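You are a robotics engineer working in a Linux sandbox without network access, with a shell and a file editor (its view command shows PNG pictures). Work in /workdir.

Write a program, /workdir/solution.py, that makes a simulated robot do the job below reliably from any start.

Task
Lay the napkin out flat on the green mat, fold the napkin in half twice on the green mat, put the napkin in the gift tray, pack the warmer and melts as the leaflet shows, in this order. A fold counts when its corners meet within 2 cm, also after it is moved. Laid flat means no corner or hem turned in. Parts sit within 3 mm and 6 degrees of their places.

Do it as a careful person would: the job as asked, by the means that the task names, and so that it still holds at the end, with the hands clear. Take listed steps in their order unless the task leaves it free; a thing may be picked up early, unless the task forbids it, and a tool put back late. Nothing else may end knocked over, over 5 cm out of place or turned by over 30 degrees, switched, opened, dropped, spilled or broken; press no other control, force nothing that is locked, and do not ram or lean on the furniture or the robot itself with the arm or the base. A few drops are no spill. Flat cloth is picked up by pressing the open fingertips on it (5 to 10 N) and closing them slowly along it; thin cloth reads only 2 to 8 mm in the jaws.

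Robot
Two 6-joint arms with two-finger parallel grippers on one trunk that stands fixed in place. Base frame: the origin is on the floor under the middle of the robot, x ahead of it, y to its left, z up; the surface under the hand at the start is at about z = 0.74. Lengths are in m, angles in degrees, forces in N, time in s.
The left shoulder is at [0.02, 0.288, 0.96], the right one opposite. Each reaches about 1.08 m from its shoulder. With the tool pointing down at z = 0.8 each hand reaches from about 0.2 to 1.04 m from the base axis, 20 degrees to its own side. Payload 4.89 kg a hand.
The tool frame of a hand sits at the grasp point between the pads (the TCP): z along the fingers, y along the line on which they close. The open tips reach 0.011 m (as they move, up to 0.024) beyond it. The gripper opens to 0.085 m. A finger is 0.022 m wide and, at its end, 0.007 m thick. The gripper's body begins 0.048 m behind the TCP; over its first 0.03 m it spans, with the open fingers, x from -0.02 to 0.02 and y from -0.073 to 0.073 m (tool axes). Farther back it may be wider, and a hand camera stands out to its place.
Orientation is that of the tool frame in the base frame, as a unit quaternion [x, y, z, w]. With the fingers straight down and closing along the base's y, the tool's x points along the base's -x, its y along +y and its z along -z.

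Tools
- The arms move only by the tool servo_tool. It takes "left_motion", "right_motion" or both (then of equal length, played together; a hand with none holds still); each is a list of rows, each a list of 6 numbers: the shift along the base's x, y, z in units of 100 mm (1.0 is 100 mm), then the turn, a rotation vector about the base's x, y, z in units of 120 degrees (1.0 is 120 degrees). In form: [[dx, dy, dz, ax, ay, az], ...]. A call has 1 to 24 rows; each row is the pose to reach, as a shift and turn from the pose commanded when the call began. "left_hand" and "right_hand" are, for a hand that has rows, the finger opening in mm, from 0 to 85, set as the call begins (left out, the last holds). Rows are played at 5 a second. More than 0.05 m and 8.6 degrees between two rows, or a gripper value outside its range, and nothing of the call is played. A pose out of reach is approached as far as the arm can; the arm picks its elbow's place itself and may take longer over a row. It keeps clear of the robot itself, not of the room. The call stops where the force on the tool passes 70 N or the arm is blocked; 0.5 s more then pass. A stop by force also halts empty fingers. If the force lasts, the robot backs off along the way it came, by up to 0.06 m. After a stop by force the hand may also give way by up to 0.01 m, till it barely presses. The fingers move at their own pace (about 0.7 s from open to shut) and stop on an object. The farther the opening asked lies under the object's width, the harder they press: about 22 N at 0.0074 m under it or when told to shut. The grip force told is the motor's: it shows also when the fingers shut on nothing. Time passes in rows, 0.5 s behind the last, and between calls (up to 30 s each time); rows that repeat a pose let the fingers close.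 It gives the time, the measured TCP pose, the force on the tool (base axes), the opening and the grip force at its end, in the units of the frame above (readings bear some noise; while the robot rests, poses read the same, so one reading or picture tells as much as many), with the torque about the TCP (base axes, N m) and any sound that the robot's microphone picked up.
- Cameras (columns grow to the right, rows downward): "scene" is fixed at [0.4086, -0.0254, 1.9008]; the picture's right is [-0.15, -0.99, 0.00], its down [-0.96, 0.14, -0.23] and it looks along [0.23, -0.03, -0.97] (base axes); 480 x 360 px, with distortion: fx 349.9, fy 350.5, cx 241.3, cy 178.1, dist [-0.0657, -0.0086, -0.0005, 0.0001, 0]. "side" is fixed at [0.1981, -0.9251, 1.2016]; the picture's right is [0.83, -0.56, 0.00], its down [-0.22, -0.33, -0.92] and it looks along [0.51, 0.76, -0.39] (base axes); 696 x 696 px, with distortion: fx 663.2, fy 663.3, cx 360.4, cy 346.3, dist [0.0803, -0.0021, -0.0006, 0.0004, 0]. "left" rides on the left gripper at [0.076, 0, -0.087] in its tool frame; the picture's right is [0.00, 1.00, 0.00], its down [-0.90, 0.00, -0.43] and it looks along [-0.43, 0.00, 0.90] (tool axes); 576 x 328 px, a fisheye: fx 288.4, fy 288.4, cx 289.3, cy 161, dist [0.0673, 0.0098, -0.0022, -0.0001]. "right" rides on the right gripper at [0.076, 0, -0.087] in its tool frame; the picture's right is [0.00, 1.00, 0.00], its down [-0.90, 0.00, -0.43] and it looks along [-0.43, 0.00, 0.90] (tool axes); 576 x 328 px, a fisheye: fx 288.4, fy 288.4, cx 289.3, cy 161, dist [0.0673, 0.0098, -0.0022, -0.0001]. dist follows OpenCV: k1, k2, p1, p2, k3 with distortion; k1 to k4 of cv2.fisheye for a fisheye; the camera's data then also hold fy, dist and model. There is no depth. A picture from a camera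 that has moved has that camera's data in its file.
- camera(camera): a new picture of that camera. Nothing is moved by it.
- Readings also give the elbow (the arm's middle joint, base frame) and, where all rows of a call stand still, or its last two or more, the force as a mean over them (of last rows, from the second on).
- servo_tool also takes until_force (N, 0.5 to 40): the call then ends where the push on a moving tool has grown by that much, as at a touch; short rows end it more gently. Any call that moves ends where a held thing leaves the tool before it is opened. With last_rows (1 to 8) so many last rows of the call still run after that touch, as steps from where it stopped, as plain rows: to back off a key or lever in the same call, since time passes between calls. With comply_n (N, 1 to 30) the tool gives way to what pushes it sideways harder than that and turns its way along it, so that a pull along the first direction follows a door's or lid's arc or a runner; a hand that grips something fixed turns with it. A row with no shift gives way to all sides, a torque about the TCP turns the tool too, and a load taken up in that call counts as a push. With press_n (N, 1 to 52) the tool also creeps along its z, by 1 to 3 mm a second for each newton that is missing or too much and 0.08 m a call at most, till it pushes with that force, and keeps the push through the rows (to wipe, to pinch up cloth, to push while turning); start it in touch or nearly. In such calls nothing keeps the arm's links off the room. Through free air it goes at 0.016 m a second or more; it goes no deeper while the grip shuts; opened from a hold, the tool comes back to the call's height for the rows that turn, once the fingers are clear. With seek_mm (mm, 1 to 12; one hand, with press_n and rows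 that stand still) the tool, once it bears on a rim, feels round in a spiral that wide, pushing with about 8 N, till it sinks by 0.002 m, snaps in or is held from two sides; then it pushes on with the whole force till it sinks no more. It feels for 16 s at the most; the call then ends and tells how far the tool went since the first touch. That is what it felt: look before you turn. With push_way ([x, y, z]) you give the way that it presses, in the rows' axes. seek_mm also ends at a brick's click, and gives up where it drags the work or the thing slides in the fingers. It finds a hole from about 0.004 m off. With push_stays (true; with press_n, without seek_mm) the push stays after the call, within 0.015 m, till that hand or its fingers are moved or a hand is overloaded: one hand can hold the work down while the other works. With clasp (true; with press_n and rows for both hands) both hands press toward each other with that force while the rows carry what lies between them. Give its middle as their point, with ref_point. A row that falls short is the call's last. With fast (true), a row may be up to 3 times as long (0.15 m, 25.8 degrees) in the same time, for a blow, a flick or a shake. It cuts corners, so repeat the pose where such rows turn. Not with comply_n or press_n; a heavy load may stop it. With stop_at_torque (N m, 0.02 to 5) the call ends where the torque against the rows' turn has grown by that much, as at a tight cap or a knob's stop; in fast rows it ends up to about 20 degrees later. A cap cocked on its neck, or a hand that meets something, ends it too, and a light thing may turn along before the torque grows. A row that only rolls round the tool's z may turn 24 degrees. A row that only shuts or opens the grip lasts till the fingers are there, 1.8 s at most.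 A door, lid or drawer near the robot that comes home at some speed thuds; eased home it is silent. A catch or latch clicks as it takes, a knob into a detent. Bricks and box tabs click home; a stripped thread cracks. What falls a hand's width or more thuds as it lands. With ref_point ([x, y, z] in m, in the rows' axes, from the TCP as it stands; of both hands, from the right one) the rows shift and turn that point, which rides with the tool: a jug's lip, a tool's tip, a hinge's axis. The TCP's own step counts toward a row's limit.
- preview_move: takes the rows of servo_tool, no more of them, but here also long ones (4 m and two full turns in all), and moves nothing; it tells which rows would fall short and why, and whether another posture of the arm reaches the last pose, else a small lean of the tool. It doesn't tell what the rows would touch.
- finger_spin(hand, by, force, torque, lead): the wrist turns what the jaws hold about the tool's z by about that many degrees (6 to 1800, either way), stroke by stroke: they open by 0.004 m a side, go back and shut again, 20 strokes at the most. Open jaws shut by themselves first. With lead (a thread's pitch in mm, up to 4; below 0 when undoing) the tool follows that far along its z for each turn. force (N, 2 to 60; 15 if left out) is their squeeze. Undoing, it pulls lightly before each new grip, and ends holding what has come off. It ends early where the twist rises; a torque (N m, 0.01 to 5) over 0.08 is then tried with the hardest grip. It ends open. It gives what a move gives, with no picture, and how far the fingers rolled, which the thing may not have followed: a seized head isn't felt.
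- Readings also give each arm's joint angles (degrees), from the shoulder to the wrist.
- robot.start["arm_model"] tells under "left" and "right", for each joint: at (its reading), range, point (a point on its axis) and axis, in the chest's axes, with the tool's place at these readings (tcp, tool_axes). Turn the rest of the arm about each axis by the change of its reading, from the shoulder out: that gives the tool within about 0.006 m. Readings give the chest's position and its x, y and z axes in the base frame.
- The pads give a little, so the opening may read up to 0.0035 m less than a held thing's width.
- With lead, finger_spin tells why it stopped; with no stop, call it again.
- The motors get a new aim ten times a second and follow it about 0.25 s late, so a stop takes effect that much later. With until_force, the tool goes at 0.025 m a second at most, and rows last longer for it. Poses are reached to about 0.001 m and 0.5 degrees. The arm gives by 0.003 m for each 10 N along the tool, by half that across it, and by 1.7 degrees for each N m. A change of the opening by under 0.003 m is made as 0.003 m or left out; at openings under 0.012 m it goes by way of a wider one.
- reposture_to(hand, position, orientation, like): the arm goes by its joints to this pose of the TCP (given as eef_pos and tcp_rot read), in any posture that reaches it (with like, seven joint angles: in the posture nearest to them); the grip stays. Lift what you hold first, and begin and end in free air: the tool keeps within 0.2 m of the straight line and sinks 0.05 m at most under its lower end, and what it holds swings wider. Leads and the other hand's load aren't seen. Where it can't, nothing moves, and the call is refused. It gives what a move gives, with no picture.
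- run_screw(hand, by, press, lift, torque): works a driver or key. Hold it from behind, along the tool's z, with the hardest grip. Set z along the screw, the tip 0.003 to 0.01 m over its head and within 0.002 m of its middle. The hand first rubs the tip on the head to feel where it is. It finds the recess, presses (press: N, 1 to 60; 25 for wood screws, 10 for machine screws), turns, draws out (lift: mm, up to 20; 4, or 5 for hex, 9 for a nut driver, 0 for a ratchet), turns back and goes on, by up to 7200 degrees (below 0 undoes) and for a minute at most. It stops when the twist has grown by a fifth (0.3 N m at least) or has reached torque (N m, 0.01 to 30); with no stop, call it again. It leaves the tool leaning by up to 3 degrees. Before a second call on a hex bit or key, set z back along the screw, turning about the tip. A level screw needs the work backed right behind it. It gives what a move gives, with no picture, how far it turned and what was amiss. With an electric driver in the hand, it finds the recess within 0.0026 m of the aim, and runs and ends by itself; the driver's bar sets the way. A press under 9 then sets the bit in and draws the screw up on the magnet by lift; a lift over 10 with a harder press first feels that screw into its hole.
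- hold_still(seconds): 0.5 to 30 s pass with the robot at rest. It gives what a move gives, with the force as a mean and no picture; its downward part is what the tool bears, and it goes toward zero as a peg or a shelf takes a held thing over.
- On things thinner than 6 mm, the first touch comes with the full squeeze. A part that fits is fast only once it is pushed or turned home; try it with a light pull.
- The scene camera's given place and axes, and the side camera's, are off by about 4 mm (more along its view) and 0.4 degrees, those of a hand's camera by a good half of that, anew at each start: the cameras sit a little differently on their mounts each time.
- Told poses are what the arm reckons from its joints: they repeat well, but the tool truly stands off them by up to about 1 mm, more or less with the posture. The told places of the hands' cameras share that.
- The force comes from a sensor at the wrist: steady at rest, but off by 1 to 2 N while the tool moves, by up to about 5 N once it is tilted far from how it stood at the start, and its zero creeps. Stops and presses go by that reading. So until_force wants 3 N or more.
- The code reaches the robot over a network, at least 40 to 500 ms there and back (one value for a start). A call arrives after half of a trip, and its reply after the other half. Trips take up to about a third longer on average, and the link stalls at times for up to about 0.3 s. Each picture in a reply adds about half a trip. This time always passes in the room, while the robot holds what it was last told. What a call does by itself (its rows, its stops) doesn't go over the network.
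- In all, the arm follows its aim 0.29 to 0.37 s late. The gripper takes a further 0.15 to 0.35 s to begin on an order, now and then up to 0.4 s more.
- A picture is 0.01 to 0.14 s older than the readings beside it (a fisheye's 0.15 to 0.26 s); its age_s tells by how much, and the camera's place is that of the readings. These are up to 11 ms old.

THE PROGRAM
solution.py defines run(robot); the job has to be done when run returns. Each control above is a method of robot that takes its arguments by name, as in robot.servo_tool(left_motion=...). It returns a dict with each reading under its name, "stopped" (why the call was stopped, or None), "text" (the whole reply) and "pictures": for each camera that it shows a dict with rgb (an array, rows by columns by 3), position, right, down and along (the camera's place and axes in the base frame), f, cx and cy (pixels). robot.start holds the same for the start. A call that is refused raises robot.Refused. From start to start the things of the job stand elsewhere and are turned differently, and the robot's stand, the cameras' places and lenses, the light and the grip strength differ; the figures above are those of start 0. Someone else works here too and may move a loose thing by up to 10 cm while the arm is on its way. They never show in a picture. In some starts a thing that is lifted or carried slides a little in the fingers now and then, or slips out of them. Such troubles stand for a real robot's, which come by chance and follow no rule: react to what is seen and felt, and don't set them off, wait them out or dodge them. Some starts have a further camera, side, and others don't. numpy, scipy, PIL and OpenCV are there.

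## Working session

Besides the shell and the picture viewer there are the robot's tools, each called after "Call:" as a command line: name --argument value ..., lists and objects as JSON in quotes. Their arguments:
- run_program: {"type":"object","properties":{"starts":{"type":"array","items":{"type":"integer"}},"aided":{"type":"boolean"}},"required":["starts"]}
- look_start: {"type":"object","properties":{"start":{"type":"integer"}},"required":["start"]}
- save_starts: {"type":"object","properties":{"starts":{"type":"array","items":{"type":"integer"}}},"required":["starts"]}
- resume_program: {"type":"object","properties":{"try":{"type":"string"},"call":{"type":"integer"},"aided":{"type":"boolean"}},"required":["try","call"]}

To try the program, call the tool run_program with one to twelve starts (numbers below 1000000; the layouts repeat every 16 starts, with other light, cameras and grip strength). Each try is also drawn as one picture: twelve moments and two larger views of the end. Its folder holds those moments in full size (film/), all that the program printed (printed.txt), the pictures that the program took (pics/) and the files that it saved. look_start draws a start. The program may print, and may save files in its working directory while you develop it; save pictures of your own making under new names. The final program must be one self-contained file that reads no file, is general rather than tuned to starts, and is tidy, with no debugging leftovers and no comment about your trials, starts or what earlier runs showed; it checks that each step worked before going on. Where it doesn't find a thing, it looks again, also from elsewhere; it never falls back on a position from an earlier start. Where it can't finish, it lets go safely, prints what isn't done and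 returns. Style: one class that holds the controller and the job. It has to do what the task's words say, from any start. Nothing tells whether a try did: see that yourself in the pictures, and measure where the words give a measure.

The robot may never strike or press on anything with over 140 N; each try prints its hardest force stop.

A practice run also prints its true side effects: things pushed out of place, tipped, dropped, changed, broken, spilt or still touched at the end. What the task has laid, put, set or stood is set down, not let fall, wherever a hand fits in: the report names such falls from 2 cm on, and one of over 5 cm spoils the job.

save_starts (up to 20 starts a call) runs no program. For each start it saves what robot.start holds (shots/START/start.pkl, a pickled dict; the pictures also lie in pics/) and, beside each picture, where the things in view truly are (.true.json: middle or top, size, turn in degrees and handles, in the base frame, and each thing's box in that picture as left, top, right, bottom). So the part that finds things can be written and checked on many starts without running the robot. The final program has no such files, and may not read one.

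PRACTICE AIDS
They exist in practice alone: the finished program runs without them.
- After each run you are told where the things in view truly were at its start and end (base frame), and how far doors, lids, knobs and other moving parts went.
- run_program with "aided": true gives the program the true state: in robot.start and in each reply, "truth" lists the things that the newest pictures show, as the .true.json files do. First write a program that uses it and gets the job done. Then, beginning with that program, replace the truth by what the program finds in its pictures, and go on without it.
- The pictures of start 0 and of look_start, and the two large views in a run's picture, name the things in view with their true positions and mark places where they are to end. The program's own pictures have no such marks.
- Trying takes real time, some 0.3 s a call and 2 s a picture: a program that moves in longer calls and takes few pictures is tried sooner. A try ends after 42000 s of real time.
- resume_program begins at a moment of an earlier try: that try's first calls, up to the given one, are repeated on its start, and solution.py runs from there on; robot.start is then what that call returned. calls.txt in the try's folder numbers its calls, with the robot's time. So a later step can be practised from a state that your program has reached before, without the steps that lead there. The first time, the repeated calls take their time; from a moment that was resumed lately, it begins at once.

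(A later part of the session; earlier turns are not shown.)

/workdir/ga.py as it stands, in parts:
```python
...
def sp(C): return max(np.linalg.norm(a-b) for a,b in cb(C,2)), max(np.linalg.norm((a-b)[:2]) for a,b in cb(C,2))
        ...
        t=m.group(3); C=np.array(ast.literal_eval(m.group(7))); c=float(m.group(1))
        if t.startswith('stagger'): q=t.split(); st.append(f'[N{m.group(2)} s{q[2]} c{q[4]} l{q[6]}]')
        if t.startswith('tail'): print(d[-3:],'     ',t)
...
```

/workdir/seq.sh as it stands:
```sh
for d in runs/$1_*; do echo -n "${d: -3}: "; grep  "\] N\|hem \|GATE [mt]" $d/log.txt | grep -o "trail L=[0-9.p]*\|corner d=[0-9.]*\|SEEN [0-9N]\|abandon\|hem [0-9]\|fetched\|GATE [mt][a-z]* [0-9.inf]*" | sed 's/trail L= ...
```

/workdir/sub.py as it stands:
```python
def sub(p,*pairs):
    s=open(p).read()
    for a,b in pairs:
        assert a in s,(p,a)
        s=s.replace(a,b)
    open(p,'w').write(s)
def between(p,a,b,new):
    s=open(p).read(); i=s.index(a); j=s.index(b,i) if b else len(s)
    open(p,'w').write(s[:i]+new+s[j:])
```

```bash
cd /workdir; python3 - <<'P'
from sub import sub
sub('ga.py',("if t.startswith('stagger'): q=t.split(); st.append(f'[N{m.group(2)} s{q[2]} c{q[4]} l{q[6]}]')","if t.startswith(('stagger','even')): st.append(f'[N{m.group(2)} {t.split(\" extent\")[0].replace(\"stagger \",\"\")}'+(' T%.0f/%.0f'%sp(C) if t[0]=='e' else '')+']')"))
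P
python3 ga.py 056; bash seq.sh 056
```

```text
113 c207 F1 1 gate 0.88 true 9  0.3 0.2 0.2 0.8 [165 338 170 329] 0.007
113   c254 mat 0.76   true 23/23 [N21 [10.5  1.5] flap 0] (131,46,1)(126,54,1)(149,53,3)(137,53,13) 0.52
113       tail 0.139 end -0.047
113   c328 tray 0.97  true 20/19 [N31 [21.  0.] flap 0] [N32 [18.  0.] flap 0] [N33 even 20 h12 shift [-0. 15.] T22/19] [N34 [16.5  0. ] flap 0] [N35 [13.5  0.5] flap 0] [N36 even 19 h15 shift [-0.  1.] T20/19] (-185,-288,19)(-191,-295,19)(-187,-276,25)(-192,-290,32) 
114 c196 F1 1 gate 0.40 true 10  0.4 0.1 0.2 0.2 [164 339 167 332] 0.004
114   c248 mat 0.64   true 15/10 [N21 [5.  7.5] flap 0] (164,54,2)(165,57,13)(157,51,13)(165,48,1) 0.50
114       tail 0.117 end -0.037
114   c322 tray 0.79  true 20/14 [N31 [26.  3.] flap 0] [N32 [22.   2.5] flap 0] [N33 even 23 h12 shift [ 0. 16.] T29/26] [N34 [11.5  7.5] flap 0] [N35 [6.5 7. ] flap 0] [N36 even 15 h13 shift [-3.  4.] T20/14] (-202,-286,23)(-199,-288,32)(-195,-291,33)(-196,-277,19) 
115 c203 F1 1 gate 0.76 true 7  0.6 0.1 0.3 0.7 [164 344 165 332] 0.007
115   c245 mat 2.46   true 36/35 [N21 [ 0.5 34.5] flap 125] (181,38,11)(170,58,1)(162,67,1)(185,66,14) 0.82
115 c460 F1 1 gate 0.45 true 12  0.2 0.2 0.2 0.3 [164 341 167 330] 0.005
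115   c500 mat 0.43   true 20/18 [N46 [6. 0.] flap 0] (163,47,9)(159,44,15)(150,43,1)(145,51,2) 0.60
115       tail 0.140 end -0.047
115   c568 tray 0.91  true 20/13 [N56 [25.  0.] flap 0] [N57 [19.5  0. ] flap 8] [N58 even 23 h15 shift [ 0. 16.] T27/23] [N59 [12.5  0. ] flap 0] [N60 [8.5 0. ] flap 0] [N61 even 18 h17 shift [0. 1.] T20/13] (-188,-280,27)(-190,-286,35)(-179,-283,19)(-186,-293,19) 
116 c244 F1 1 gate 0.82 true 13  0.7 0.3 0.2 0.1 [162 341 168 341] 0.007
116   c297 mat 0.61   true 15/11 [N23 [8. 3.] flap 0] (183,22,13)(192,16,3)(192,24,4)(185,19,1) 0.43
116       tail 0.126 end -0.046
116   c372 tray 0.77  true 17/12 [N33 [20.  0.] flap 0] [N34 [17.  0.] flap 0] [N35 even 17 h9 shift [-0. 14.] T20/19] [N36 [12.5  1.5] flap 0] [N37 [8.5 2. ] flap 0] [N38 even 15 h14 shift [-1.  0.] T17/12] (-186,-279,32)(-177,-271,20)(-185,-275,22)(-182,-276,19) 
117 c218 F1 N gate 1.80 true 25  1.6 0.2 0.2 0.8 [176 339 158 334] 0.018
117 c630 F1 N gate 1.03 true 7  0.3 0.3 0.2 0.9 [167 338 167 336] 0.006
117 c777 F1 N gate 1.37 true 18  0.5 0.3 0.4 1.1 [164 342 153 338] 0.015
117 c1381 F1 0 gate 14.89 true 327  0.2 0.7 0.5 0.3 [329 325 327 319] 0.008
117 c1412 F1 1 gate 0.89 true 24  0.1 0.1 0.2 0.5 [165 342 159 338] 0.010
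118 c247 F1 1 gate 0.89 true 22  0.8 0.2 0.4 0.1 [158 338 164 341] 0.010
118   c294 mat 0.36   true 15/11 [N23 [5. 0.] flap 0] (153,29,2)(146,20,1)(150,20,13)(154,19,1) 0.55
118       tail 0.128 end -0.047
118   c369 tray 0.64  true 20/12 [N33 [24.5  0.5] flap 0] [N34 [20.   0.5] flap 0] [N35 even 23 h14 shift [-0. 16.] T24/19] [N36 [13.   0.5] flap 0] [N37 [10.5  0.5] flap 0] [N38 even 12 h9 shift [-0.  5.] T20/12] (-198,-270,21)(-193,-273,19)(-188,-277,37)(-186,-270,20) 
119 c386 F1 1 gate 0.50 true 27  0.4 0.4 0.2 0.4 [162 341 162 329] 0.005
119   c450 mat 0.5    true 23/18 [N27 [7.  0.5] flap 0] (201,42,21)(199,45,23)(204,44,1)(187,49,9) 0.64
119       tail 0.136 end -0.047
119   c554 tray 0.96  true 21/19 [N37 [32.  0.] flap 0] [N38 [25.  0.] flap 0] [N39 even 30 h20 shift [-0. 16.] T34/22] [N40 [14.5  0. ] flap 0] [N41 [8.5 1. ] flap 0] [N42 even 19 h18 shift [-0.  5.] T21/18] [N43 [12.  1.] flap 0] [N44 [5.5 1. ] flap 0] [N45 even 19 h18 shift [-1.  2.] T21/19] (-182,-286,38)(-186,-286,38)(-187,-280,19)(-184,-299,24) 
120 c206 F1 1 gate 0.56 true 9  0.3 0.3 0.2 0.3 [164 339 162 333] 0.006
120   c261 mat 1.26   true 18/18 [N21 [17.   4.5] flap 0] (168,33,1)(167,36,2)(185,34,3)(177,30,5) 0.56
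120 c413 F1 1 gate 0.71 true 31  0.4 0.3 0.4 0.4 [164 332 164 326] 0.008
120   c461 F2 rejected flat 10.40 f1 18.24 f2 1.71 true 38/38
120 c670 F1 1 gate 0.46 true 26  0.3 0.1 0.2 0.2 [162 336 162 336] 0.005
120   c724 mat 0.0    true 27/24 [N64 [0. 0.] flap 0] (154,47,11)(152,46,11)(147,52,14)(133,35,0) 0.62
120       tail 0.134 end -0.047
120   c790 tray 0.68  true 20/17 [N74 [10.  0.] flap 0] [N75 [13.  0.] flap 0] [N76 even 13 h8 shift [ 0. 10.] T20/17] (-184,-283,31)(-182,-284,30)(-193,-294,29)(-183,-280,19) 
121 c255 F1 1 gate 0.45 true 9  0.3 0.3 0.3 0.2 [165 339 167 330] 0.005
121   c300 mat 0.55   true 23/22 [N25 [1.5 7.5] flap 0] (190,19,13)(171,22,1)(169,24,5)(187,15,10) 0.81
121       tail 0.124 end -0.044
121   c366 tray 0.58  true 19/16 [N35 [2.5 8.5] flap 0] [N36 [3. 9.] flap 0] [N37 even 17 h15 shift [-6. -0.] T23/18] [N38 [5.  4.5] flap 0] [N39 [3. 5.] flap 0] [N40 even 11 h10 shift [-2.  1.] T19/16] (-197,-299,30)(-202,-313,19)(-203,-312,23)(-192,-300,28) 
122 c208 F1 1 gate 0.71 true 12  0.5 0.2 0.2 0.1 [168 342 164 329] 0.008
122   c255 mat inf    true 94/93 [N21 [0.  7.5] flap 227] (126,43,1)(129,51,1)(126,44,9)(50,1,3) 0.42
122 c552 F1 1 gate 0.85 true 32  0.1 0.1 0.2 0.4 [168 342 158 338] 0.009
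122   c602 mat 2.04   true 14/14 [N48 [27.5  7.5] flap 0] (166,42,1)(165,45,6)(171,42,8)(157,40,11) 0.40
122 c1032 F1 1 gate 0.51 true 10  0.4 0.2 0.2 0.2 [161 341 164 332] 0.006
122   c1078 mat 0.2    true 23/20 [N86 [2. 2.] flap 0] (175,49,13)(157,52,2)(165,46,1)(176,47,13) 0.81
122       tail 0.133 end -0.047
122   c1152 tray 0.66  true 25/21 [N96 [14.   2.5] flap 0] [N97 [14.   1.5] flap 0] [N98 even 17 h12 shift [-0. 11.] T23/18] [N99 [7.5 4.5] flap 0] [N100 [4.5 3.5] flap 0] [N101 even 13 h12 shift [-1.  2.] T25/21] (-187,-297,32)(-195,-316,19)(-189,-302,19)(-189,-297,34) 
123 c264 F1 1 gate 0.66 true 9  0.5 0.3 0.3 0.2 [165 342 167 327] 0.007
123   c313 mat 0.72   true 19/18 [N23 [10.  1.] flap 0] (147,49,1)(149,43,1)(156,50,13)(165,48,8) 0.54
123       tail 0.137 end -0.047
123   c392 tray 1.01  true 16/13 [N33 [19.  0.] flap 0] [N34 [15.  0.] flap 0] [N35 even 20 h15 shift [ 0. 12.] T21/17] [N36 [13.  0.] flap 0] [N37 [10.  0.] flap 0] [N38 even 20 h18 shift [0. 0.] T16/13] (-183,-285,19)(-179,-283,19)(-189,-284,32)(-182,-273,28) 
123 c590 F1 1 gate 0.92 true 13  0.4 0.3 0.1 0.3 [156 338 166 341] 0.010
123   c642 mat 0.15   true 15/10 [N60 [2.  0.5] flap 0] (146,46,16)(149,44,2)(156,47,5)(152,47,7) 0.55
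123       tail 0.141 end -0.047
123   c748 tray 0.68  true 18/16 [N70 [48.  0.] flap 16] [N71 [35.  0.] flap 0] [N72 even 34 h9 shift [ 0. 16.] T41/41] [N73 [36.5  0. ] flap 0] [N74 [23.5  0. ] flap 0] [N75 even 24 h11 shift [ 0. 16.] T30/30] [N76 [24.5  0. ] flap 0] [N77 [10.5  2. ] flap 0] [N78 even 15 h12 shift [0. 7.] T21/20] [N79 [21.   0.5] flap 0] [N80 [7. 3.] flap 0] [N81 even 13 h12 shift [0. 3.] T18/16] (-185,-268,33)(-177,-260,19)(-175,-255,25)(-184,-267,19) 
124 c412 F1 1 gate 0.94 true 14  0.4 0.1 0.4 0.3 [161 342 159 339] 0.010
124 c792 F1 N gate 1.56 true 23  0.6 0.4 0.3 0.9 [158 333 150 345] 0.017
113: SN .351 .434 D.301 S0 S1 M0.76 S2 T0.97 [1646s c629.6
114: SN .392 .423 D.301 S0 S1 M0.64 S2 T0.79 [1608s c660.3
115: SN .371 .415 D.278 S0 S1 M2.46 SN .428p .435 D.288 SN h1 SN h1 S0 S1 M0.43 S2 T0.91 [2598s c889.8
116: SN .365 .436 D.298 SN h1 S0 S1 M0.61 S2 T0.77 [1730s c704.4
117: SN .401 D.277 SN h1 S0 SN .307p .324p .322p .355p .360p .366p .391p X SN .445 D.298 SN h1 S0 SN .402p .443 D.295 S0 SN .278p .303p .299p .399p .430 D.286 SN h1 SN h1 SN h1 SN h0 SN .437 D.283 SN h1 S0 h1 S0 S1 SN .284p .305p .297p .294p .303p .286p [6325s c1700.8
118: SN .328 .432 D.297 SN h1 S0 S1 M0.36 S2 T0.64 [1822s c737.4
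119: SN .412 D.257 SN h1 SN h2 SN h3 SN h1 S0 S1 M0.5 S2 T0.96 [2399s c908.1
120: SN .404 D.276 SN h1 S0 S1 M1.26 SN .396p .429 D.293 S0 S1 SN .414p .435 D.284 SN h1 S0 S1 M0.0 S2 T0.68 [3046s c861.5
121: SN .377 .419 D.296 SN h1 SN h1 S0 S1 M0.55 S2 T0.58 [1750s c657.1
122: SN .417 D.258 SN h1 S0 S1 Minf SN .397p .449 D.298 SN h1 SN h3 SN h2 S0 S1 M2.04 SN .149p .235p .300p .319p X SN .424 D.267 X SN .315 .432 D.282 S0 S1 M0.2 S2 T0.66 [4727s c1479.0
123: SN .377 .400 .426 D.309 S0 S1 M0.72 S2 T1.01 F SN .451 D.311 SN h1 S0 S1 M0.15 S2 T0.68 [2934s c1067.3
124: SN .320 .406 D.277 SN h1 SN h2 SN h3 SN h1 S0 S1 SN .393p .425 D.271 X SN h1 X SN .435 D.279 SN h1 S0 SN .385p .437 D.289 SN h1 SN h3 X SN .349 .422 D.292 SN h1 SN h3 SN h1 X SN .330 .421 D.256 X SN .281 .430 D.298 X SN .332 .354 .388p .433 [6309s c1660.3
```

```bash
cd /workdir; cat sw3.py; python3 sw3.py runs/056 | cut -c1-220; cat hm.py; tail -60 runs/056_start120/log.txt | grep -v servo_tool | cut -c1-220
```

```text
import sys,re,json,ast,glob,numpy as np
np.set_printoptions(linewidth=200)
for d in sorted(glob.glob(sys.argv[1]+'_*')):
    order=None; on=False; last=''; ws=''
    for l in open(d+'/log.txt'):
        m=re.match(r'\[\d+s c([\d.]+)\] N(\d+) (.*?) ?(area [\d.]+)? ?TRUE open (\S+) top (\S+) (\[\[.*\]\])',l)
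        if not m: continue
        t=m.group(3); C=np.array(ast.literal_eval(m.group(7)),float)
        if t.startswith('SEEN 0'):
            i=np.argsort(C[:,0]); n=i[:2][np.argsort(C[i[:2],1])]; fa=i[2:][np.argsort(C[i[2:],1])]; order=[fa[0],fa[1],n[1],n[0]]
        if order is None: continue
        C=C[order]
        if t.startswith('SEEN 2'): on=True; row=f"{d[-3:]} N{m.group(2):3}"; k=0
        if on and t.split()[0] in('SEEN','swept','swung','over','landed','unpleated','stowed'):
            k=0 if t.split()[0] in('SEEN','swept') else 1
            row+=f" |{t[:4]} "+','.join('%d'%(C[j,k]-C[0,k]) for j in (1,2,3))+(' '+'/'.join('%.1f'%(1000*float(x)) for x in t.split()[1:3]) if t.startswith('swept') else '')
            if t.startswith('stowed'): on=False; print(row,'z',(C[:,2]-18).astype(int),'x',(C[1:,0]-C[0,0]).astype(int))
113 N22  |SEEN -5,18,6 |swep -5,19,4 10.1/3.6 |swun -4,11,-7 |over -7,9,-4 |land -10,3,-15 |unpl -11,3,-15 |stow -11,3,-15 z [ 1  2  8 13] x [ -8  -6 -11]
114 N22  |SEEN -1,0,-8 |swep -1,0,-10 5.9/7.1 |swun -3,-8,-21 |over -3,0,-9 |land -9,-13,-26 |unpl -10,-13,-26 |stow -10,-13,-26 z [ 1  6 15 13] x [-6 -3 -3]
115 N47  |SEEN -5,13,9 |swep -4,15,5 9.2/3.6 |swun -5,7,-6 |over -5,8,-2 |land -12,-3,-16 |unpl -13,-3,-17 |stow -13,-3,-17 z [ 1  2 11 15] x [ -8 -10 -15]
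116 N24  |SEEN 7,7,-2 |swep 7,6,-1 12.6/10.4 |swun 9,7,-6 |over 7,7,-4 |land 2,-1,-15 |unpl 2,-1,-16 |stow 2,-1,-16 z [ 1  5  5 11] x [-3  2 -8]
118 N24  |SEEN 7,8,4 |swep 7,8,0 7.7/7.7 |swun 6,5,-8 |over 6,6,-5 |land 2,2,-16 |unpl 3,2,-15 |stow 3,2,-15 z [ 1  3  3 17] x [-5  6  2]
119 N28  |SEEN -17,-3,-5 |swep -17,-3,-13 9.9/3.2 |swun -18,-11,-22 |over -15,1,-5 |land -18,-11,-22 |unpl -18,-10,-22 |stow -18,-10,-22 z [ 1 10 24 27] x [ 1  5 -2]
120 N65  |SEEN 21,19,14 |swep 21,19,12 10.8/7.2 |swun 21,18,8 |over 23,21,12 |land -3,-4,-15 |unpl -3,-4,-14 |stow -3,-4,-14 z [ 1 13 12 11] x [ -1   1 -10]
121 N26  |SEEN -2,16,19 |swep -1,17,19 4.8/6.0 |swun -1,12,14 |over 3,17,22 |land 0,10,14 |unpl 1,10,15 |stow 1,10,15 z [ 1  5 12 15] x [ 0 13 10]
122 N87  |SEEN -8,10,11 |swep -9,10,9 6.7/7.3 |swun -11,6,-1 |over -13,12,7 |land -14,2,-4 |unpl -14,2,-4 |stow -14,2,-4 z [ 1  1 15 16] x [-6  2 -3]
123 N24  |SEEN -2,16,7 |swep -2,16,8 8.7/7.2 |swun -2,13,0 |over -4,12,1 |land -6,5,-10 |unpl -7,4,-11 |stow -7,4,-11 z [ 1  1 10 15] x [ -5  -5 -12]
123 N61  |SEEN 7,3,-3 |swep 7,4,-6 3.5/6.7 |swun 8,-6,-19 |over 7,-16,-23 |land 4,-22,-34 |unpl 2,-24,-36 |stow 2,-24,-36 z [ 2  9  3 11] x [  1  -8 -15]
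import sys,re,json,cv2,numpy as np,pk,solution as S
# hm.py OUT size 'note:cam:nth,...' runs... : top views (rectified) of the far hem at the picture last taken by cam before each note
out,size=sys.argv[1],int(sys.argv[2]); rows=[]
for d in sys.argv[4:]:
    looks=pk.looks(d); L=open(d+'/log.txt').read().split('\n'); row=[]
    for spec in sys.argv[3].split(','):
        key,cam,*nth=spec.split(':'); nth=int(nth[0]) if nth else 0; last={}; got=[]
        for l in L:
            m=re.search(r'look (\w+) (\d+)',l)
            if m: last[m.group(1)]=int(m.group(2))
            m=re.match(r'\[\d+s c[\d.]+\] N\d+ (.*)',l)
            if m and m.group(1).startswith(key) and cam in last: got.append(last[cam])
        f,t=looks[got[nth]-1]; p=pk.load(f); im=p['rgb'][...,::-1].copy()
        im=cv2.resize(im,(size,int(size*im.shape[0]/im.shape[1])),interpolation=cv2.INTER_CUBIC)
        cv2.putText(im,d[-2:]+' '+key+' '+cam,(2,14),0,0.5,(0,255,255),1); row.append(im)
    rows.append(np.hstack(row))
cv2.imwrite(out,np.vstack(rows))
[2985s c783.9]    look right 127
[2985s c783.9] N73 stowed 0.102  TRUE open 0.24 top 0.78 [[-184, -283, 31], [-182, -284, 30], [-193, -294, 29], [-183, -280, 19]]
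[2988s c787.3]    look right 128
[2988s c787.3] N74 stagger [10.  0.] flap 0 extent [181. 181.]  TRUE open 0.24 top 0.78 [[-184, -283, 31], [-182, -284, 30], [-193, -294, 29], [-183, -280, 19]]
[2990s c790.5]    look right 129
[2991s c790.5] N75 stagger [13.  0.] flap 0 extent [175.5 181.5]  TRUE open 0.24 top 0.78 [[-184, -283, 31], [-182, -284, 30], [-193, -294, 29], [-183, -280, 19]]
[2991s c790.5] N76 even 13 h8 shift [ 0. 10.]  TRUE open 0.24 top 0.78 [[-184, -283, 31], [-182, -284, 30], [-193, -294, 29], [-183, -280, 19]]
[2991s c790.5] GATE tray 0.68
[2994s c795.7]    look right 130
[2999s c801.9]    look right 131
[2999s c801.9] calib right [582.3, -206.1, 0.0, 0.0, 0.0, -7.6, 0.0, 0.0, 0.0, 0.0, 0.0, 0.0] 0.9162544800735475
[3003s c806.0]    look right 132
[3006s c810.9]    look right 133
[3006s c810.9] P tealight stance [489.5, -377.3, 760.8] tilt 1 [(np.float64(0.77), 1, -141), (np.float64(0.76), 1, -155), (np.float64(0.76), 0, -80)] TRUE [0.489, -0.377, 0.764] 0 err [0.5, -0.3, -3.2]
[3010s c815.3]    look right 134
[3010s c815.3] P tealight last [489.3, -377.3, 760.8] tilt 1 0.78 TRUE [0.489, -0.377, 0.764] 0 err [0.3, -0.3, -3.2]
[3017s c822.8]       TEXT stopped in row 13 (right hand): the held thing left the tool; the commanded pose is now the measured one
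[3022s c829.6]    look right 135
[3025s c834.1]    look right 136
[3028s c838.3]    look right 137
[3032s c843.7]    look right 138
[3036s c848.0]    look right 139
[3040s c852.5]    look right 140
[3044s c858.1]    look right 141
```

```bash
cd /workdir; cat src/f_pack.py; sed -n '/P tealight last/,$p' runs/056_start120/log.txt | cut -c1-200
```

```text
    # ------------------------------------------------------------------ packing the parts

    def move(self, *poses, speed=0.24, opening=None, **options):
        grip = None if opening is None else {"right": 1000 * opening}
        return self.go({"right": list(poses)}, speed, grip, **options)

    def watch(self, hand="right"):
        """A picture from a hand, once it has come to rest."""
        self.stay([hand])
        return self.look(hand)

    def view(self, xy, z, yaw, hand="right"):
        now, path = self.pose(hand), [self.aim(hand, xy, z, yaw)]
        if norm(now[:2] - xy) > 0.03:
            path = [self.raised(hand, 0.89), self.aim(hand, xy, max(z, 0.89), yaw)] + path
        elif now[2] < z - 0.02:
            path = [self.raised(hand, z - 0.02)] + path
        self.go({hand: path}, grip={hand: 85} if now[2] > z - 0.03 else None)
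        return self.watch(hand)

    def overviews(self):
        for x, y, z, yaw in ((-0.16, -0.54, 1.1, 0), (-0.02, -0.6, 1.03, 50), (-0.02, -0.38, 1.03, -50)):
            yield self.view(self.on_mat(x, y), z, yaw)

    def find_tray(self):
        """Find the tray from above, then fix its place from close by."""
        for pic in self.overviews():
            tray = self.spot_tray(pic)
            if tray is not None:
                self.tray = tray
                self.spot_loose(pic, self.on_tray(0.0, -0.25), (0.2, 0.17))
                if self.fit_sockets("right"):
                    return True
        return False

    def spot_loose(self, pic, centre, half):
        spots = {name: self.spot(name, pic, centre, half) for name in PARTS if name not in self.packed}
        self.loose.update({name: spot for name, spot in spots.items() if spot is not None})
        return spots

    def fit_sockets(self, hand):
        """Look at the free sockets. This tells the tray's place and, the first time, how the hand's camera sits."""
        first = hand not in self.camera_errors
        stands = [(0.03, 0.0, 1.03, 0), (0.1, -0.02, 0.87, -85), (0.085, 0.0, 0.85, 0), (0.1, 0.0, 0.87, 85)]
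        pics = [self.view(self.on_tray(x, y), z, yaw, hand) for x, y, z, yaw in (stands if first else [(0.09, 0.0, 0.9, 0)])]
        shape = sockets(name for name in list(PARTS)[1:] if name not in self.packed)
        spread = [0.01, 0.01, 0, 0, 0, 0.05 * (len(shape.rims) > 1)] + first * [0.003, 0.003, 0.003, 0.005, 0.005, 0.005]
        state, share = shape.fit(pics, shape.snap(pics, self.tray, 0.012), spread, (6, 4, 2.5, 1.5))
        self.w("calib", hand, np.round(state * 1000, 1).tolist(), share)
        if share < 0.55:
            return False
        self.tray = state_at(state[:3], state[3:6])
        self.camera_errors.setdefault(hand, state[6:])
        return True

    def leads(self, name):
        """Places at which a part may be: where it was last, then what views from above show."""
        if name in self.loose:
            yield self.loose[name]
        for half in ((0.2, 0.17), (0.26, 0.42)):
            for pic in self.overviews():
                near = self.spot_loose(pic, self.on_tray(0.0, -0.25), half)[name]
                if near is not None:
                    yield near

    def find(self, name):
        """The state of a loose part, and posts for the other parts round it. None if it is not seen."""
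        part = PARTS[name]
        for near in self.leads(name):
            by_stack = self.packed and norm(near[:2] - self.seat_of("warmer")[:2]) < 0.11
            z = max(near[2] + part.half + 0.085, 0.89 * bool(by_stack))
            pics = [self.view(near[:2], z, -40)]
            nearer = self.spot(name, pics[0], near[:2], (0.09, 0.09), near[2])
            if nearer is None:
                continue
            if norm(nearer - near) > 0.02:
                near, pics = nearer, [self.view(nearer[:2], z, -40)]
            pics.append(self.view(near[:2], z, 40))
            state = self.stance(name, pics, near)
            self.report(name, "stance", state, sorted([(round(q, 2), round(tilt_of(s)), round(heading(axis_of(s)))) for s, q in self.fits])[::-1][:5])
            if state is not None:
                self.loose[name] = state[:3]
                spots = list(self.loose.items())
                spots += [(other, self.spot(other, pic, state[:2], (0.11, 0.11))) for pic in pics for other in self.loose]
                return state, [(*spot[:2], PARTS[other].radius, spot[2] + PARTS[other].half) for other, spot in spots
                               if other != name and spot is not None and norm(spot[:2] - state[:2]) > 0.025]
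        return None, []

    def seat_of(self, name):
        part = PARTS[name]
        return np.append(self.on_tray(*part.seat[:2]), part.seat[2] + part.half)

    def posts(self, loose):
        """What a hand must keep off, as upright posts (x, y, radius, top): the rim, the napkin, the leaflet, parts."""
        (x, y), steps = TRAY / 2 - 0.0035, np.linspace(-1, 1, 60)
        posts = [(*self.on_tray(*point), 0.0035, RIM) for s in steps
                 for point in ((x, s * y), (-x, s * y), (0.048, s * y), (s * x, y), (s * x, -y))]
        posts += [(*self.on_tray(0.235 + back, 0.35 * s - 0.1), 0.03, TABLE + 2.7 * back + 0.03)
                  for s in steps for back in (0.0, 0.02, 0.045, 0.09)]
        posts += [(*self.seat_of(name)[:2], PARTS[name].radius, self.seat_of(name)[2] + PARTS[name].half)
                  for name in self.packed]
        return np.array(posts + loose)

    def clearance(self, pose, opening, posts, load=()):
        points = pose[:3] + self.attitude(pose).apply(np.concatenate([*hand_boxes(opening), *load]))
        beside = norm(points[:, None, :2] - posts[:, :2]) - posts[:, 2]
        return np.maximum(beside, points[:, None, 2] - posts[:, 3]).min()

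    def roomiest(self, poses, opening, posts):
        """The pose that leaves the most room, and of equal ones the least turned."""
        return max(poses, key=lambda pose: min(self.clearance(pose, opening, posts), 0.01) - 2e-5 * abs(pose[3])
                   - (not self.reaches("right", pose + 0.1 * UP)))

    def gripping(self, part, middle, yaw, lean=(0.0, 0.0), depth=None):
        """The pose in which the fingertips reach `depth` past a part's middle."""
        depth = part.half - part.hold if depth is None else depth
        return self.placed(middle[:2], middle[2], yaw, lean, finger_reach(2 * part.radius) - depth)

    def grips(self, part):
        return -0.005 < self.width("right") - 2 * part.radius < 0.003 and self.now["right_grasp_force"] > 5

    def take(self, name, state, pose):
        """Shut the jaws on a part, after a last look from close by. Tells whether they hold it."""
        part = PARTS[name]
        above = 2 * part.half - part.hold + 0.012 + 0.012 * (tilt_of(state) > 10)
        self.move(pose + max(self.pose("right")[2] - pose[2], above) * UP, pose + above * UP, opening=2 * part.radius + 0.014)
        again, share = body(part).fit([self.watch()], state, [0.003, 0.003], (6, 4, 2.5, 1.5))
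        self.report(name, "last", again, round(share, 2))
        pose = pose + np.pad(again[:2] - state[:2], (0, 4))
        if share < 0.4:
            return False
        if self.move(pose + (above - 0.006) * UP, pose, speed=0.025, until_force=8):
            if self.pose("right")[2] - pose[2] > 0.008:
                return False
            self.move(self.pose("right") + 0.002 * UP)
        self.stay(["right"], grip=2000 * part.radius - 8)
        return self.grips(part)

    def release(self, part, wider=0.0045):
        self.stay(["right"], grip=max(2000 * part.radius + 1000 * wider, 1000 * self.width("right")))
        self.move(self.pose("right") + 0.035 * UP, speed=0.08)

    def ferry(self, name, goal, posts):
        """Carry a part to over a pose, as low as the things on the way allow. Tells whether it is still held."""
        part, start = PARTS[name], self.pose("right")
        path, load = np.linspace(start, goal, 16), [circle(part.radius, finger_reach(2 * part.radius) + part.hold)]
        for z in np.arange(start[2] + 0.02, 1.0, 0.01):
            path[:, 2] = np.maximum(path[:, 2], z)
            if min(self.clearance(pose, 2 * part.radius, posts, load) for pose in path) > 0.012:
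                break
        stopped = self.move(*path, speed=0.15)
        self.loose[name] = np.append(self.pose("right")[:2], BOARD + part.half)
        return not stopped and self.grips(part)

    def set_down(self, name, goal, posts):
        if self.ferry(name, goal, posts):
            self.move(goal + 0.012 * UP, speed=0.1)
            self.move(goal - 0.006 * UP, speed=0.01, until_force=4)

    def stand_up(self, name, state, loose):
        """Take a part that lies or leans, turn it up and set it down on a free spot of the board."""
        part, posts = PARTS[name], self.posts(loose)
        tilt, way = min(tilt_of(state), 90.0), heading(axis_of(state))
        low, high = min(tilt / 2, 20.0), min(tilt - min(tilt / 2, 20.0), 46.0)
        plans = {wrap(way): (high, low), wrap(way + 180): (low, high)}
        pose = self.roomiest([self.gripping(part, state, yaw, -first * unit(way), 0.007) for yaw, (first, _) in plans.items()],
                             2 * part.radius + 0.014, posts)
        spots = [self.on_tray(x, y) for x in np.arange(-0.1, 0.07, 0.04) for y in np.arange(-0.3, -0.17, 0.04)]
        goals = [self.gripping(part, [*xy, BOARD + part.half + 0.005], pose[3], plans[pose[3]][1] * unit(way), 0.007) for xy in spots]
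        if self.take(name, state, pose):
            self.set_down(name, max(goals, key=lambda goal: min(self.clearance(goal, 0.085, posts), 0.015)
                                    + min((norm(posts[:, :2] - goal[:2]) - posts[:, 2]).min(), 0.07)), posts)
        self.release(part, 0.014)

    def sight(self, name, pic, held):
        """Where a picture shows the socket or the part that the held part goes into. None if not near its place."""
        part, xy = PARTS[name], self.seat_of(name)[:2]
        cv2.fillConvexPoly(pic["free"], cv2.convexHull(Shape.pixels(pic, 1.08 * body(part).solid, held).astype(np.int32)), 0)
        if part.mouth[1] == BLOCK:
            shape, guess = Shape([], [circle(*part.mouth)]), state_at([*xy, 0.0])
        else:
            shape, guess = body(PARTS[self.packed[-1]]), state_at(self.seat_of(self.packed[-1]))
        state, share = shape.fit([pic], guess, [0.003, 0.003], (6, 4, 2.5, 1.5))
        self.w("mouth", np.round((state[:2] - xy) * 1000, 1), round(share, 2))
        if share < 0.5 or norm(state[:2] - xy) > 0.005:
            return None
        if part.mouth[1] == BLOCK:
            self.tray[:2] += state[:2] - xy
            return state[:2]
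        return (state[:2] + xy) / 2

    def insert(self, name, state, loose):
        """Take a part to its seat and lower it by touch. Tells whether it was let go there."""
        part, posts, seat = PARTS[name], self.posts(loose), self.seat_of(name)
        sunk, rest = part.mouth[1] - part.seat[2], BOARD + part.half
        level = np.append(state[:2], rest if abs(state[2] - rest) < 0.004 else state[2])
        origin = self.roomiest([self.gripping(part, level, yaw) for yaw in range(-100, 101, 10)], 2 * part.radius + 0.014, posts)
        pose = self.roomiest([self.gripping(part, seat, yaw) for yaw in range(-100, 101, 5)], 2 * part.radius + 0.005, posts)
        ahead = np.array([*(0.7 * part.radius * unit(pose[3])), 0.032 + sunk, 0, 0, 0])
        if not (self.take(name, state, origin) and self.ferry(name, pose + ahead, posts)):
            return False
        pic, now = self.watch(), self.pose("right")
        nominal = state_at(now[:3] + seat - pose[:3])
        held = body(part).fit([pic], nominal, [0.002, 0.002, 0.004, 0.1, 0.1], (6, 4, 2.5, 1.5))[0]
        self.report(name, "held", held, np.round(self.attitude(now).inv().apply(held[:3] - nominal[:3]) * 1000, 1))
        target = self.sight(name, pic, held)
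        if target is None:
            self.set_down(name, origin, posts)
            self.release(part)
            self.find_tray()
            return False
        pose[:2] = target
        if self.move(np.array([*target, *now[2:]]), pose + (min(sunk, 0.007) + 0.006) * UP, speed=0.1):
            return False
        self.move(pose - 0.003 * UP, speed=0.008, until_force=5)
        self.w("short", round((self.pose("right")[2] - pose[2]) * 1000, 1))
        if self.grips(part) and name != "red melt" and self.pose("right")[2] - pose[2] > 0.003:
            self.stay(["right"], press_n=8, seek_mm=4)
            self.w("short", round((self.pose("right")[2] - pose[2]) * 1000, 1))
        return self.grips(part)

    def seated(self, name):
        """Look at a part in its seat from two sides. Returns its state, or None, and whether it sits well."""
        part, seat = PARTS[name], self.seat_of(name)
        pics = [self.view(seat[:2], max(seat[2] + part.half + 0.07, 0.875 * ("dish" in self.packed)), yaw) for yaw in (-20, 60)]
        shape = body(part, (part.mouth[1] - part.seat[2]) * (part.mouth[1] == BLOCK))
        state, share = shape.fit(pics, shape.snap(pics, state_at(seat), 0.006), [0.005, 0.005, 0.005, 0.15, 0.15])
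        self.report(name, "check", state, np.round((state[:3] - seat) * 1000, 1), round(share, 2))
        if share < 0.45 or self.spot(name, pics[0], seat[:2], (0.015, 0.015), seat[2]) is None and part.hue not in (None, 183):
            return None, False
        off = state[:3] - seat
        sits = norm(off[:2]) < (0.0026 if name == "red melt" else 0.007) and off[2] < 0.0035
        sits = sits and (name == "tealight" or tilt_of(state) < 6)
        if sits and part.mouth[1] == BLOCK and norm(off[:2]) > 0.002:
            self.tray[:2] += off[:2]
        return state, sits

    def press_home(self, name, state):
        """Press on a part's top with both fingertips."""
        part = PARTS[name]
        opening, top = 2 * part.radius - 0.014, self.seat_of(name)[2] + part.half
        pose = self.roomiest([self.placed(state[:2], top, yaw, (0, 0), finger_reach(opening)) for yaw in range(-100, 101, 10)],
                             opening, self.posts([]))
        self.move(pose + 0.04 * UP, pose + 0.012 * UP, opening=opening)
        self.move(pose - 0.003 * UP, speed=0.008, until_force=6)
        self.move(pose + 0.04 * UP, speed=0.1)

    def pack(self, name):
        part, state, loose = PARTS[name], None, []
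        for _ in range(8):
            if state is None:
                state, loose = self.find(name)
            if state is None:
                return False
            if tilt_of(state) > 9:
                self.stand_up(name, state, loose)
                state = None
                continue
            placed, state = self.insert(name, state, loose), None
            self.release(part)
            if placed:
                state, sits = self.seated(name)
                if state is not None and not sits and name != "red melt":
                    self.press_home(name, state)
                    state, sits = self.seated(name)
                if sits:
                    self.packed.append(name)
                    del self.loose[name]
                    return True
        return False

[3010s c815.3] P tealight last [489.3, -377.3, 760.8] tilt 1 0.78 TRUE [0.489, -0.377, 0.764] 0 err [0.3, -0.3, -3.2]
[3011s c817.6]    servo_tool {'until_force': 8, 'right_motion': 5}  |r [0.4898, -0.3772, 0.786][-0.0, -0.0, 0.0] F[0.0, 0.5, 0.3] w0.0524 g0.0
[3013s c819.3]    servo_tool {'right_motion': 1, 'right_hand': 30.0}  |r [0.4898, -0.3772, 0.7862][-0.0, -0.0, 0.0] F[0.2, 0.2, 0.6] w0.0376 g18.9
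[3017s c822.8]    servo_tool {'right_motion': 13} STOP stopped in row 13 (right hand): the held thing left the tool; the commanded pose is now the measured one |r [0.7003, -0.1521, 0.8386][0.0, -0.0, 
[3017s c822.8]       TEXT stopped in row 13 (right hand): the held thing left the tool; the commanded pose is now the measured one
[3018s c824.4]    servo_tool {'right_motion': 1, 'right_hand': 42.5}  |r [0.7004, -0.152, 0.8387][0.0, 0.0, 0.0] F[0.1, 0.2, -0.2] w0.0424 g0.1
[3019s c826.1]    servo_tool {'right_motion': 4}  |r [0.7006, -0.152, 0.8732][0.0, 0.0, 0.0] F[0.2, 0.1, -0.1] w0.0424 g0.1
[3020s c828.4]    servo_tool {'right_motion': 7, 'right_hand': 85.0}  |r [0.7004, -0.1522, 0.8536][-40.0, -0.0, -0.0] F[0.3, 0.3, 0.2] w0.0848 g0.0
[3021s c829.6]    servo_tool {'right_motion': 1}  |r [0.7005, -0.1522, 0.8538][-40.0, -0.0, -0.0] F[0.4, 0.4, 0.5] w0.0848 g0.2
[3022s c829.6]    look right 135
[3024s c833.0]    servo_tool {'right_motion': 10}  |r [0.4872, -0.3914, 1.1][-0.0, 0.0, 0.0] F[0.4, 0.0, -0.1] w0.0848 g0.1
[3024s c834.1]    servo_tool {'right_motion': 1}  |r [0.4876, -0.3914, 1.0999][-0.0, -0.0, 0.0] F[0.0, -0.1, -0.1] w0.0848 g0.1
[3025s c834.1]    look right 136
[3027s c837.2]    servo_tool {'right_motion': 8, 'right_hand': 85.0}  |r [0.6284, -0.4527, 1.03][51.0, -0.0, 0.0] F[0.0, 0.0, 0.1] w0.0848 g0.0
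[3028s c838.3]    servo_tool {'right_motion': 1}  |r [0.6282, -0.4525, 1.0301][50.0, -0.0, 0.0] F[-0.1, 0.3, 0.2] w0.0848 g0.0
[3028s c838.3]    look right 137
[3031s c842.6]    servo_tool {'right_motion': 14, 'right_hand': 85.0}  |r [0.628, -0.2316, 1.0297][-50.0, -0.0, -0.0] F[-0.1, -0.1, 0.2] w0.0848 g0.0
[3032s c843.7]    servo_tool {'right_motion': 1}  |r [0.628, -0.2317, 1.0299][-50.0, 0.0, -0.0] F[-0.1, 0.1, 0.1] w0.0848 g0.0
[3032s c843.7]    look right 138
[3034s c846.9]    servo_tool {'right_motion': 8}  |r [0.4876, -0.3925, 1.1002][0.0, -0.0, 0.0] F[0.8, 0.4, 0.1] w0.0848 g0.0
[3035s c848.0]    servo_tool {'right_motion': 1}  |r [0.4878, -0.3923, 1.1001][0.0, -0.0, 0.0] F[0.6, 0.4, 0.0] w0.0848 g0.0
[3036s c848.0]    look right 139
[3038s c851.4]    servo_tool {'right_motion': 8, 'right_hand': 85.0}  |r [0.628, -0.4522, 1.03][50.0, -0.0, 0.0] F[-0.4, 0.3, 0.1] w0.0848 g0.1
[3039s c852.5]    servo_tool {'right_motion': 1}  |r [0.6279, -0.452, 1.0299][50.0, 0.0, 0.0] F[-0.3, 0.4, 0.0] w0.0848 g0.0
[3040s c852.5]    look right 140
[3042s c857.0]    servo_tool {'right_motion': 14, 'right_hand': 85.0}  |r [0.6277, -0.2319, 1.0304][-50.0, 0.0, -0.0] F[0.2, -0.4, 0.0] w0.0848 g0.0
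[3043s c858.1]    servo_tool {'right_motion': 1}  |r [0.6277, -0.2322, 1.0306][-50.0, 0.0, 0.0] F[0.3, -0.1, 0.0] w0.0848 g0.1
[3044s c858.1]    look right 141
[3046s c861.5]    servo_tool {'left_motion': 8, 'right_motion': 8}  |l [0.528, 0.4178, 0.9999][-0.0, 0.0, -0.0] F[0.2, 0.2, 0.4] w0.0444 g0.1 |r [0.4782, -0.2916, 0.9992][-0.0, 0.0, -0.0] F[0.5, 0.1, 
```

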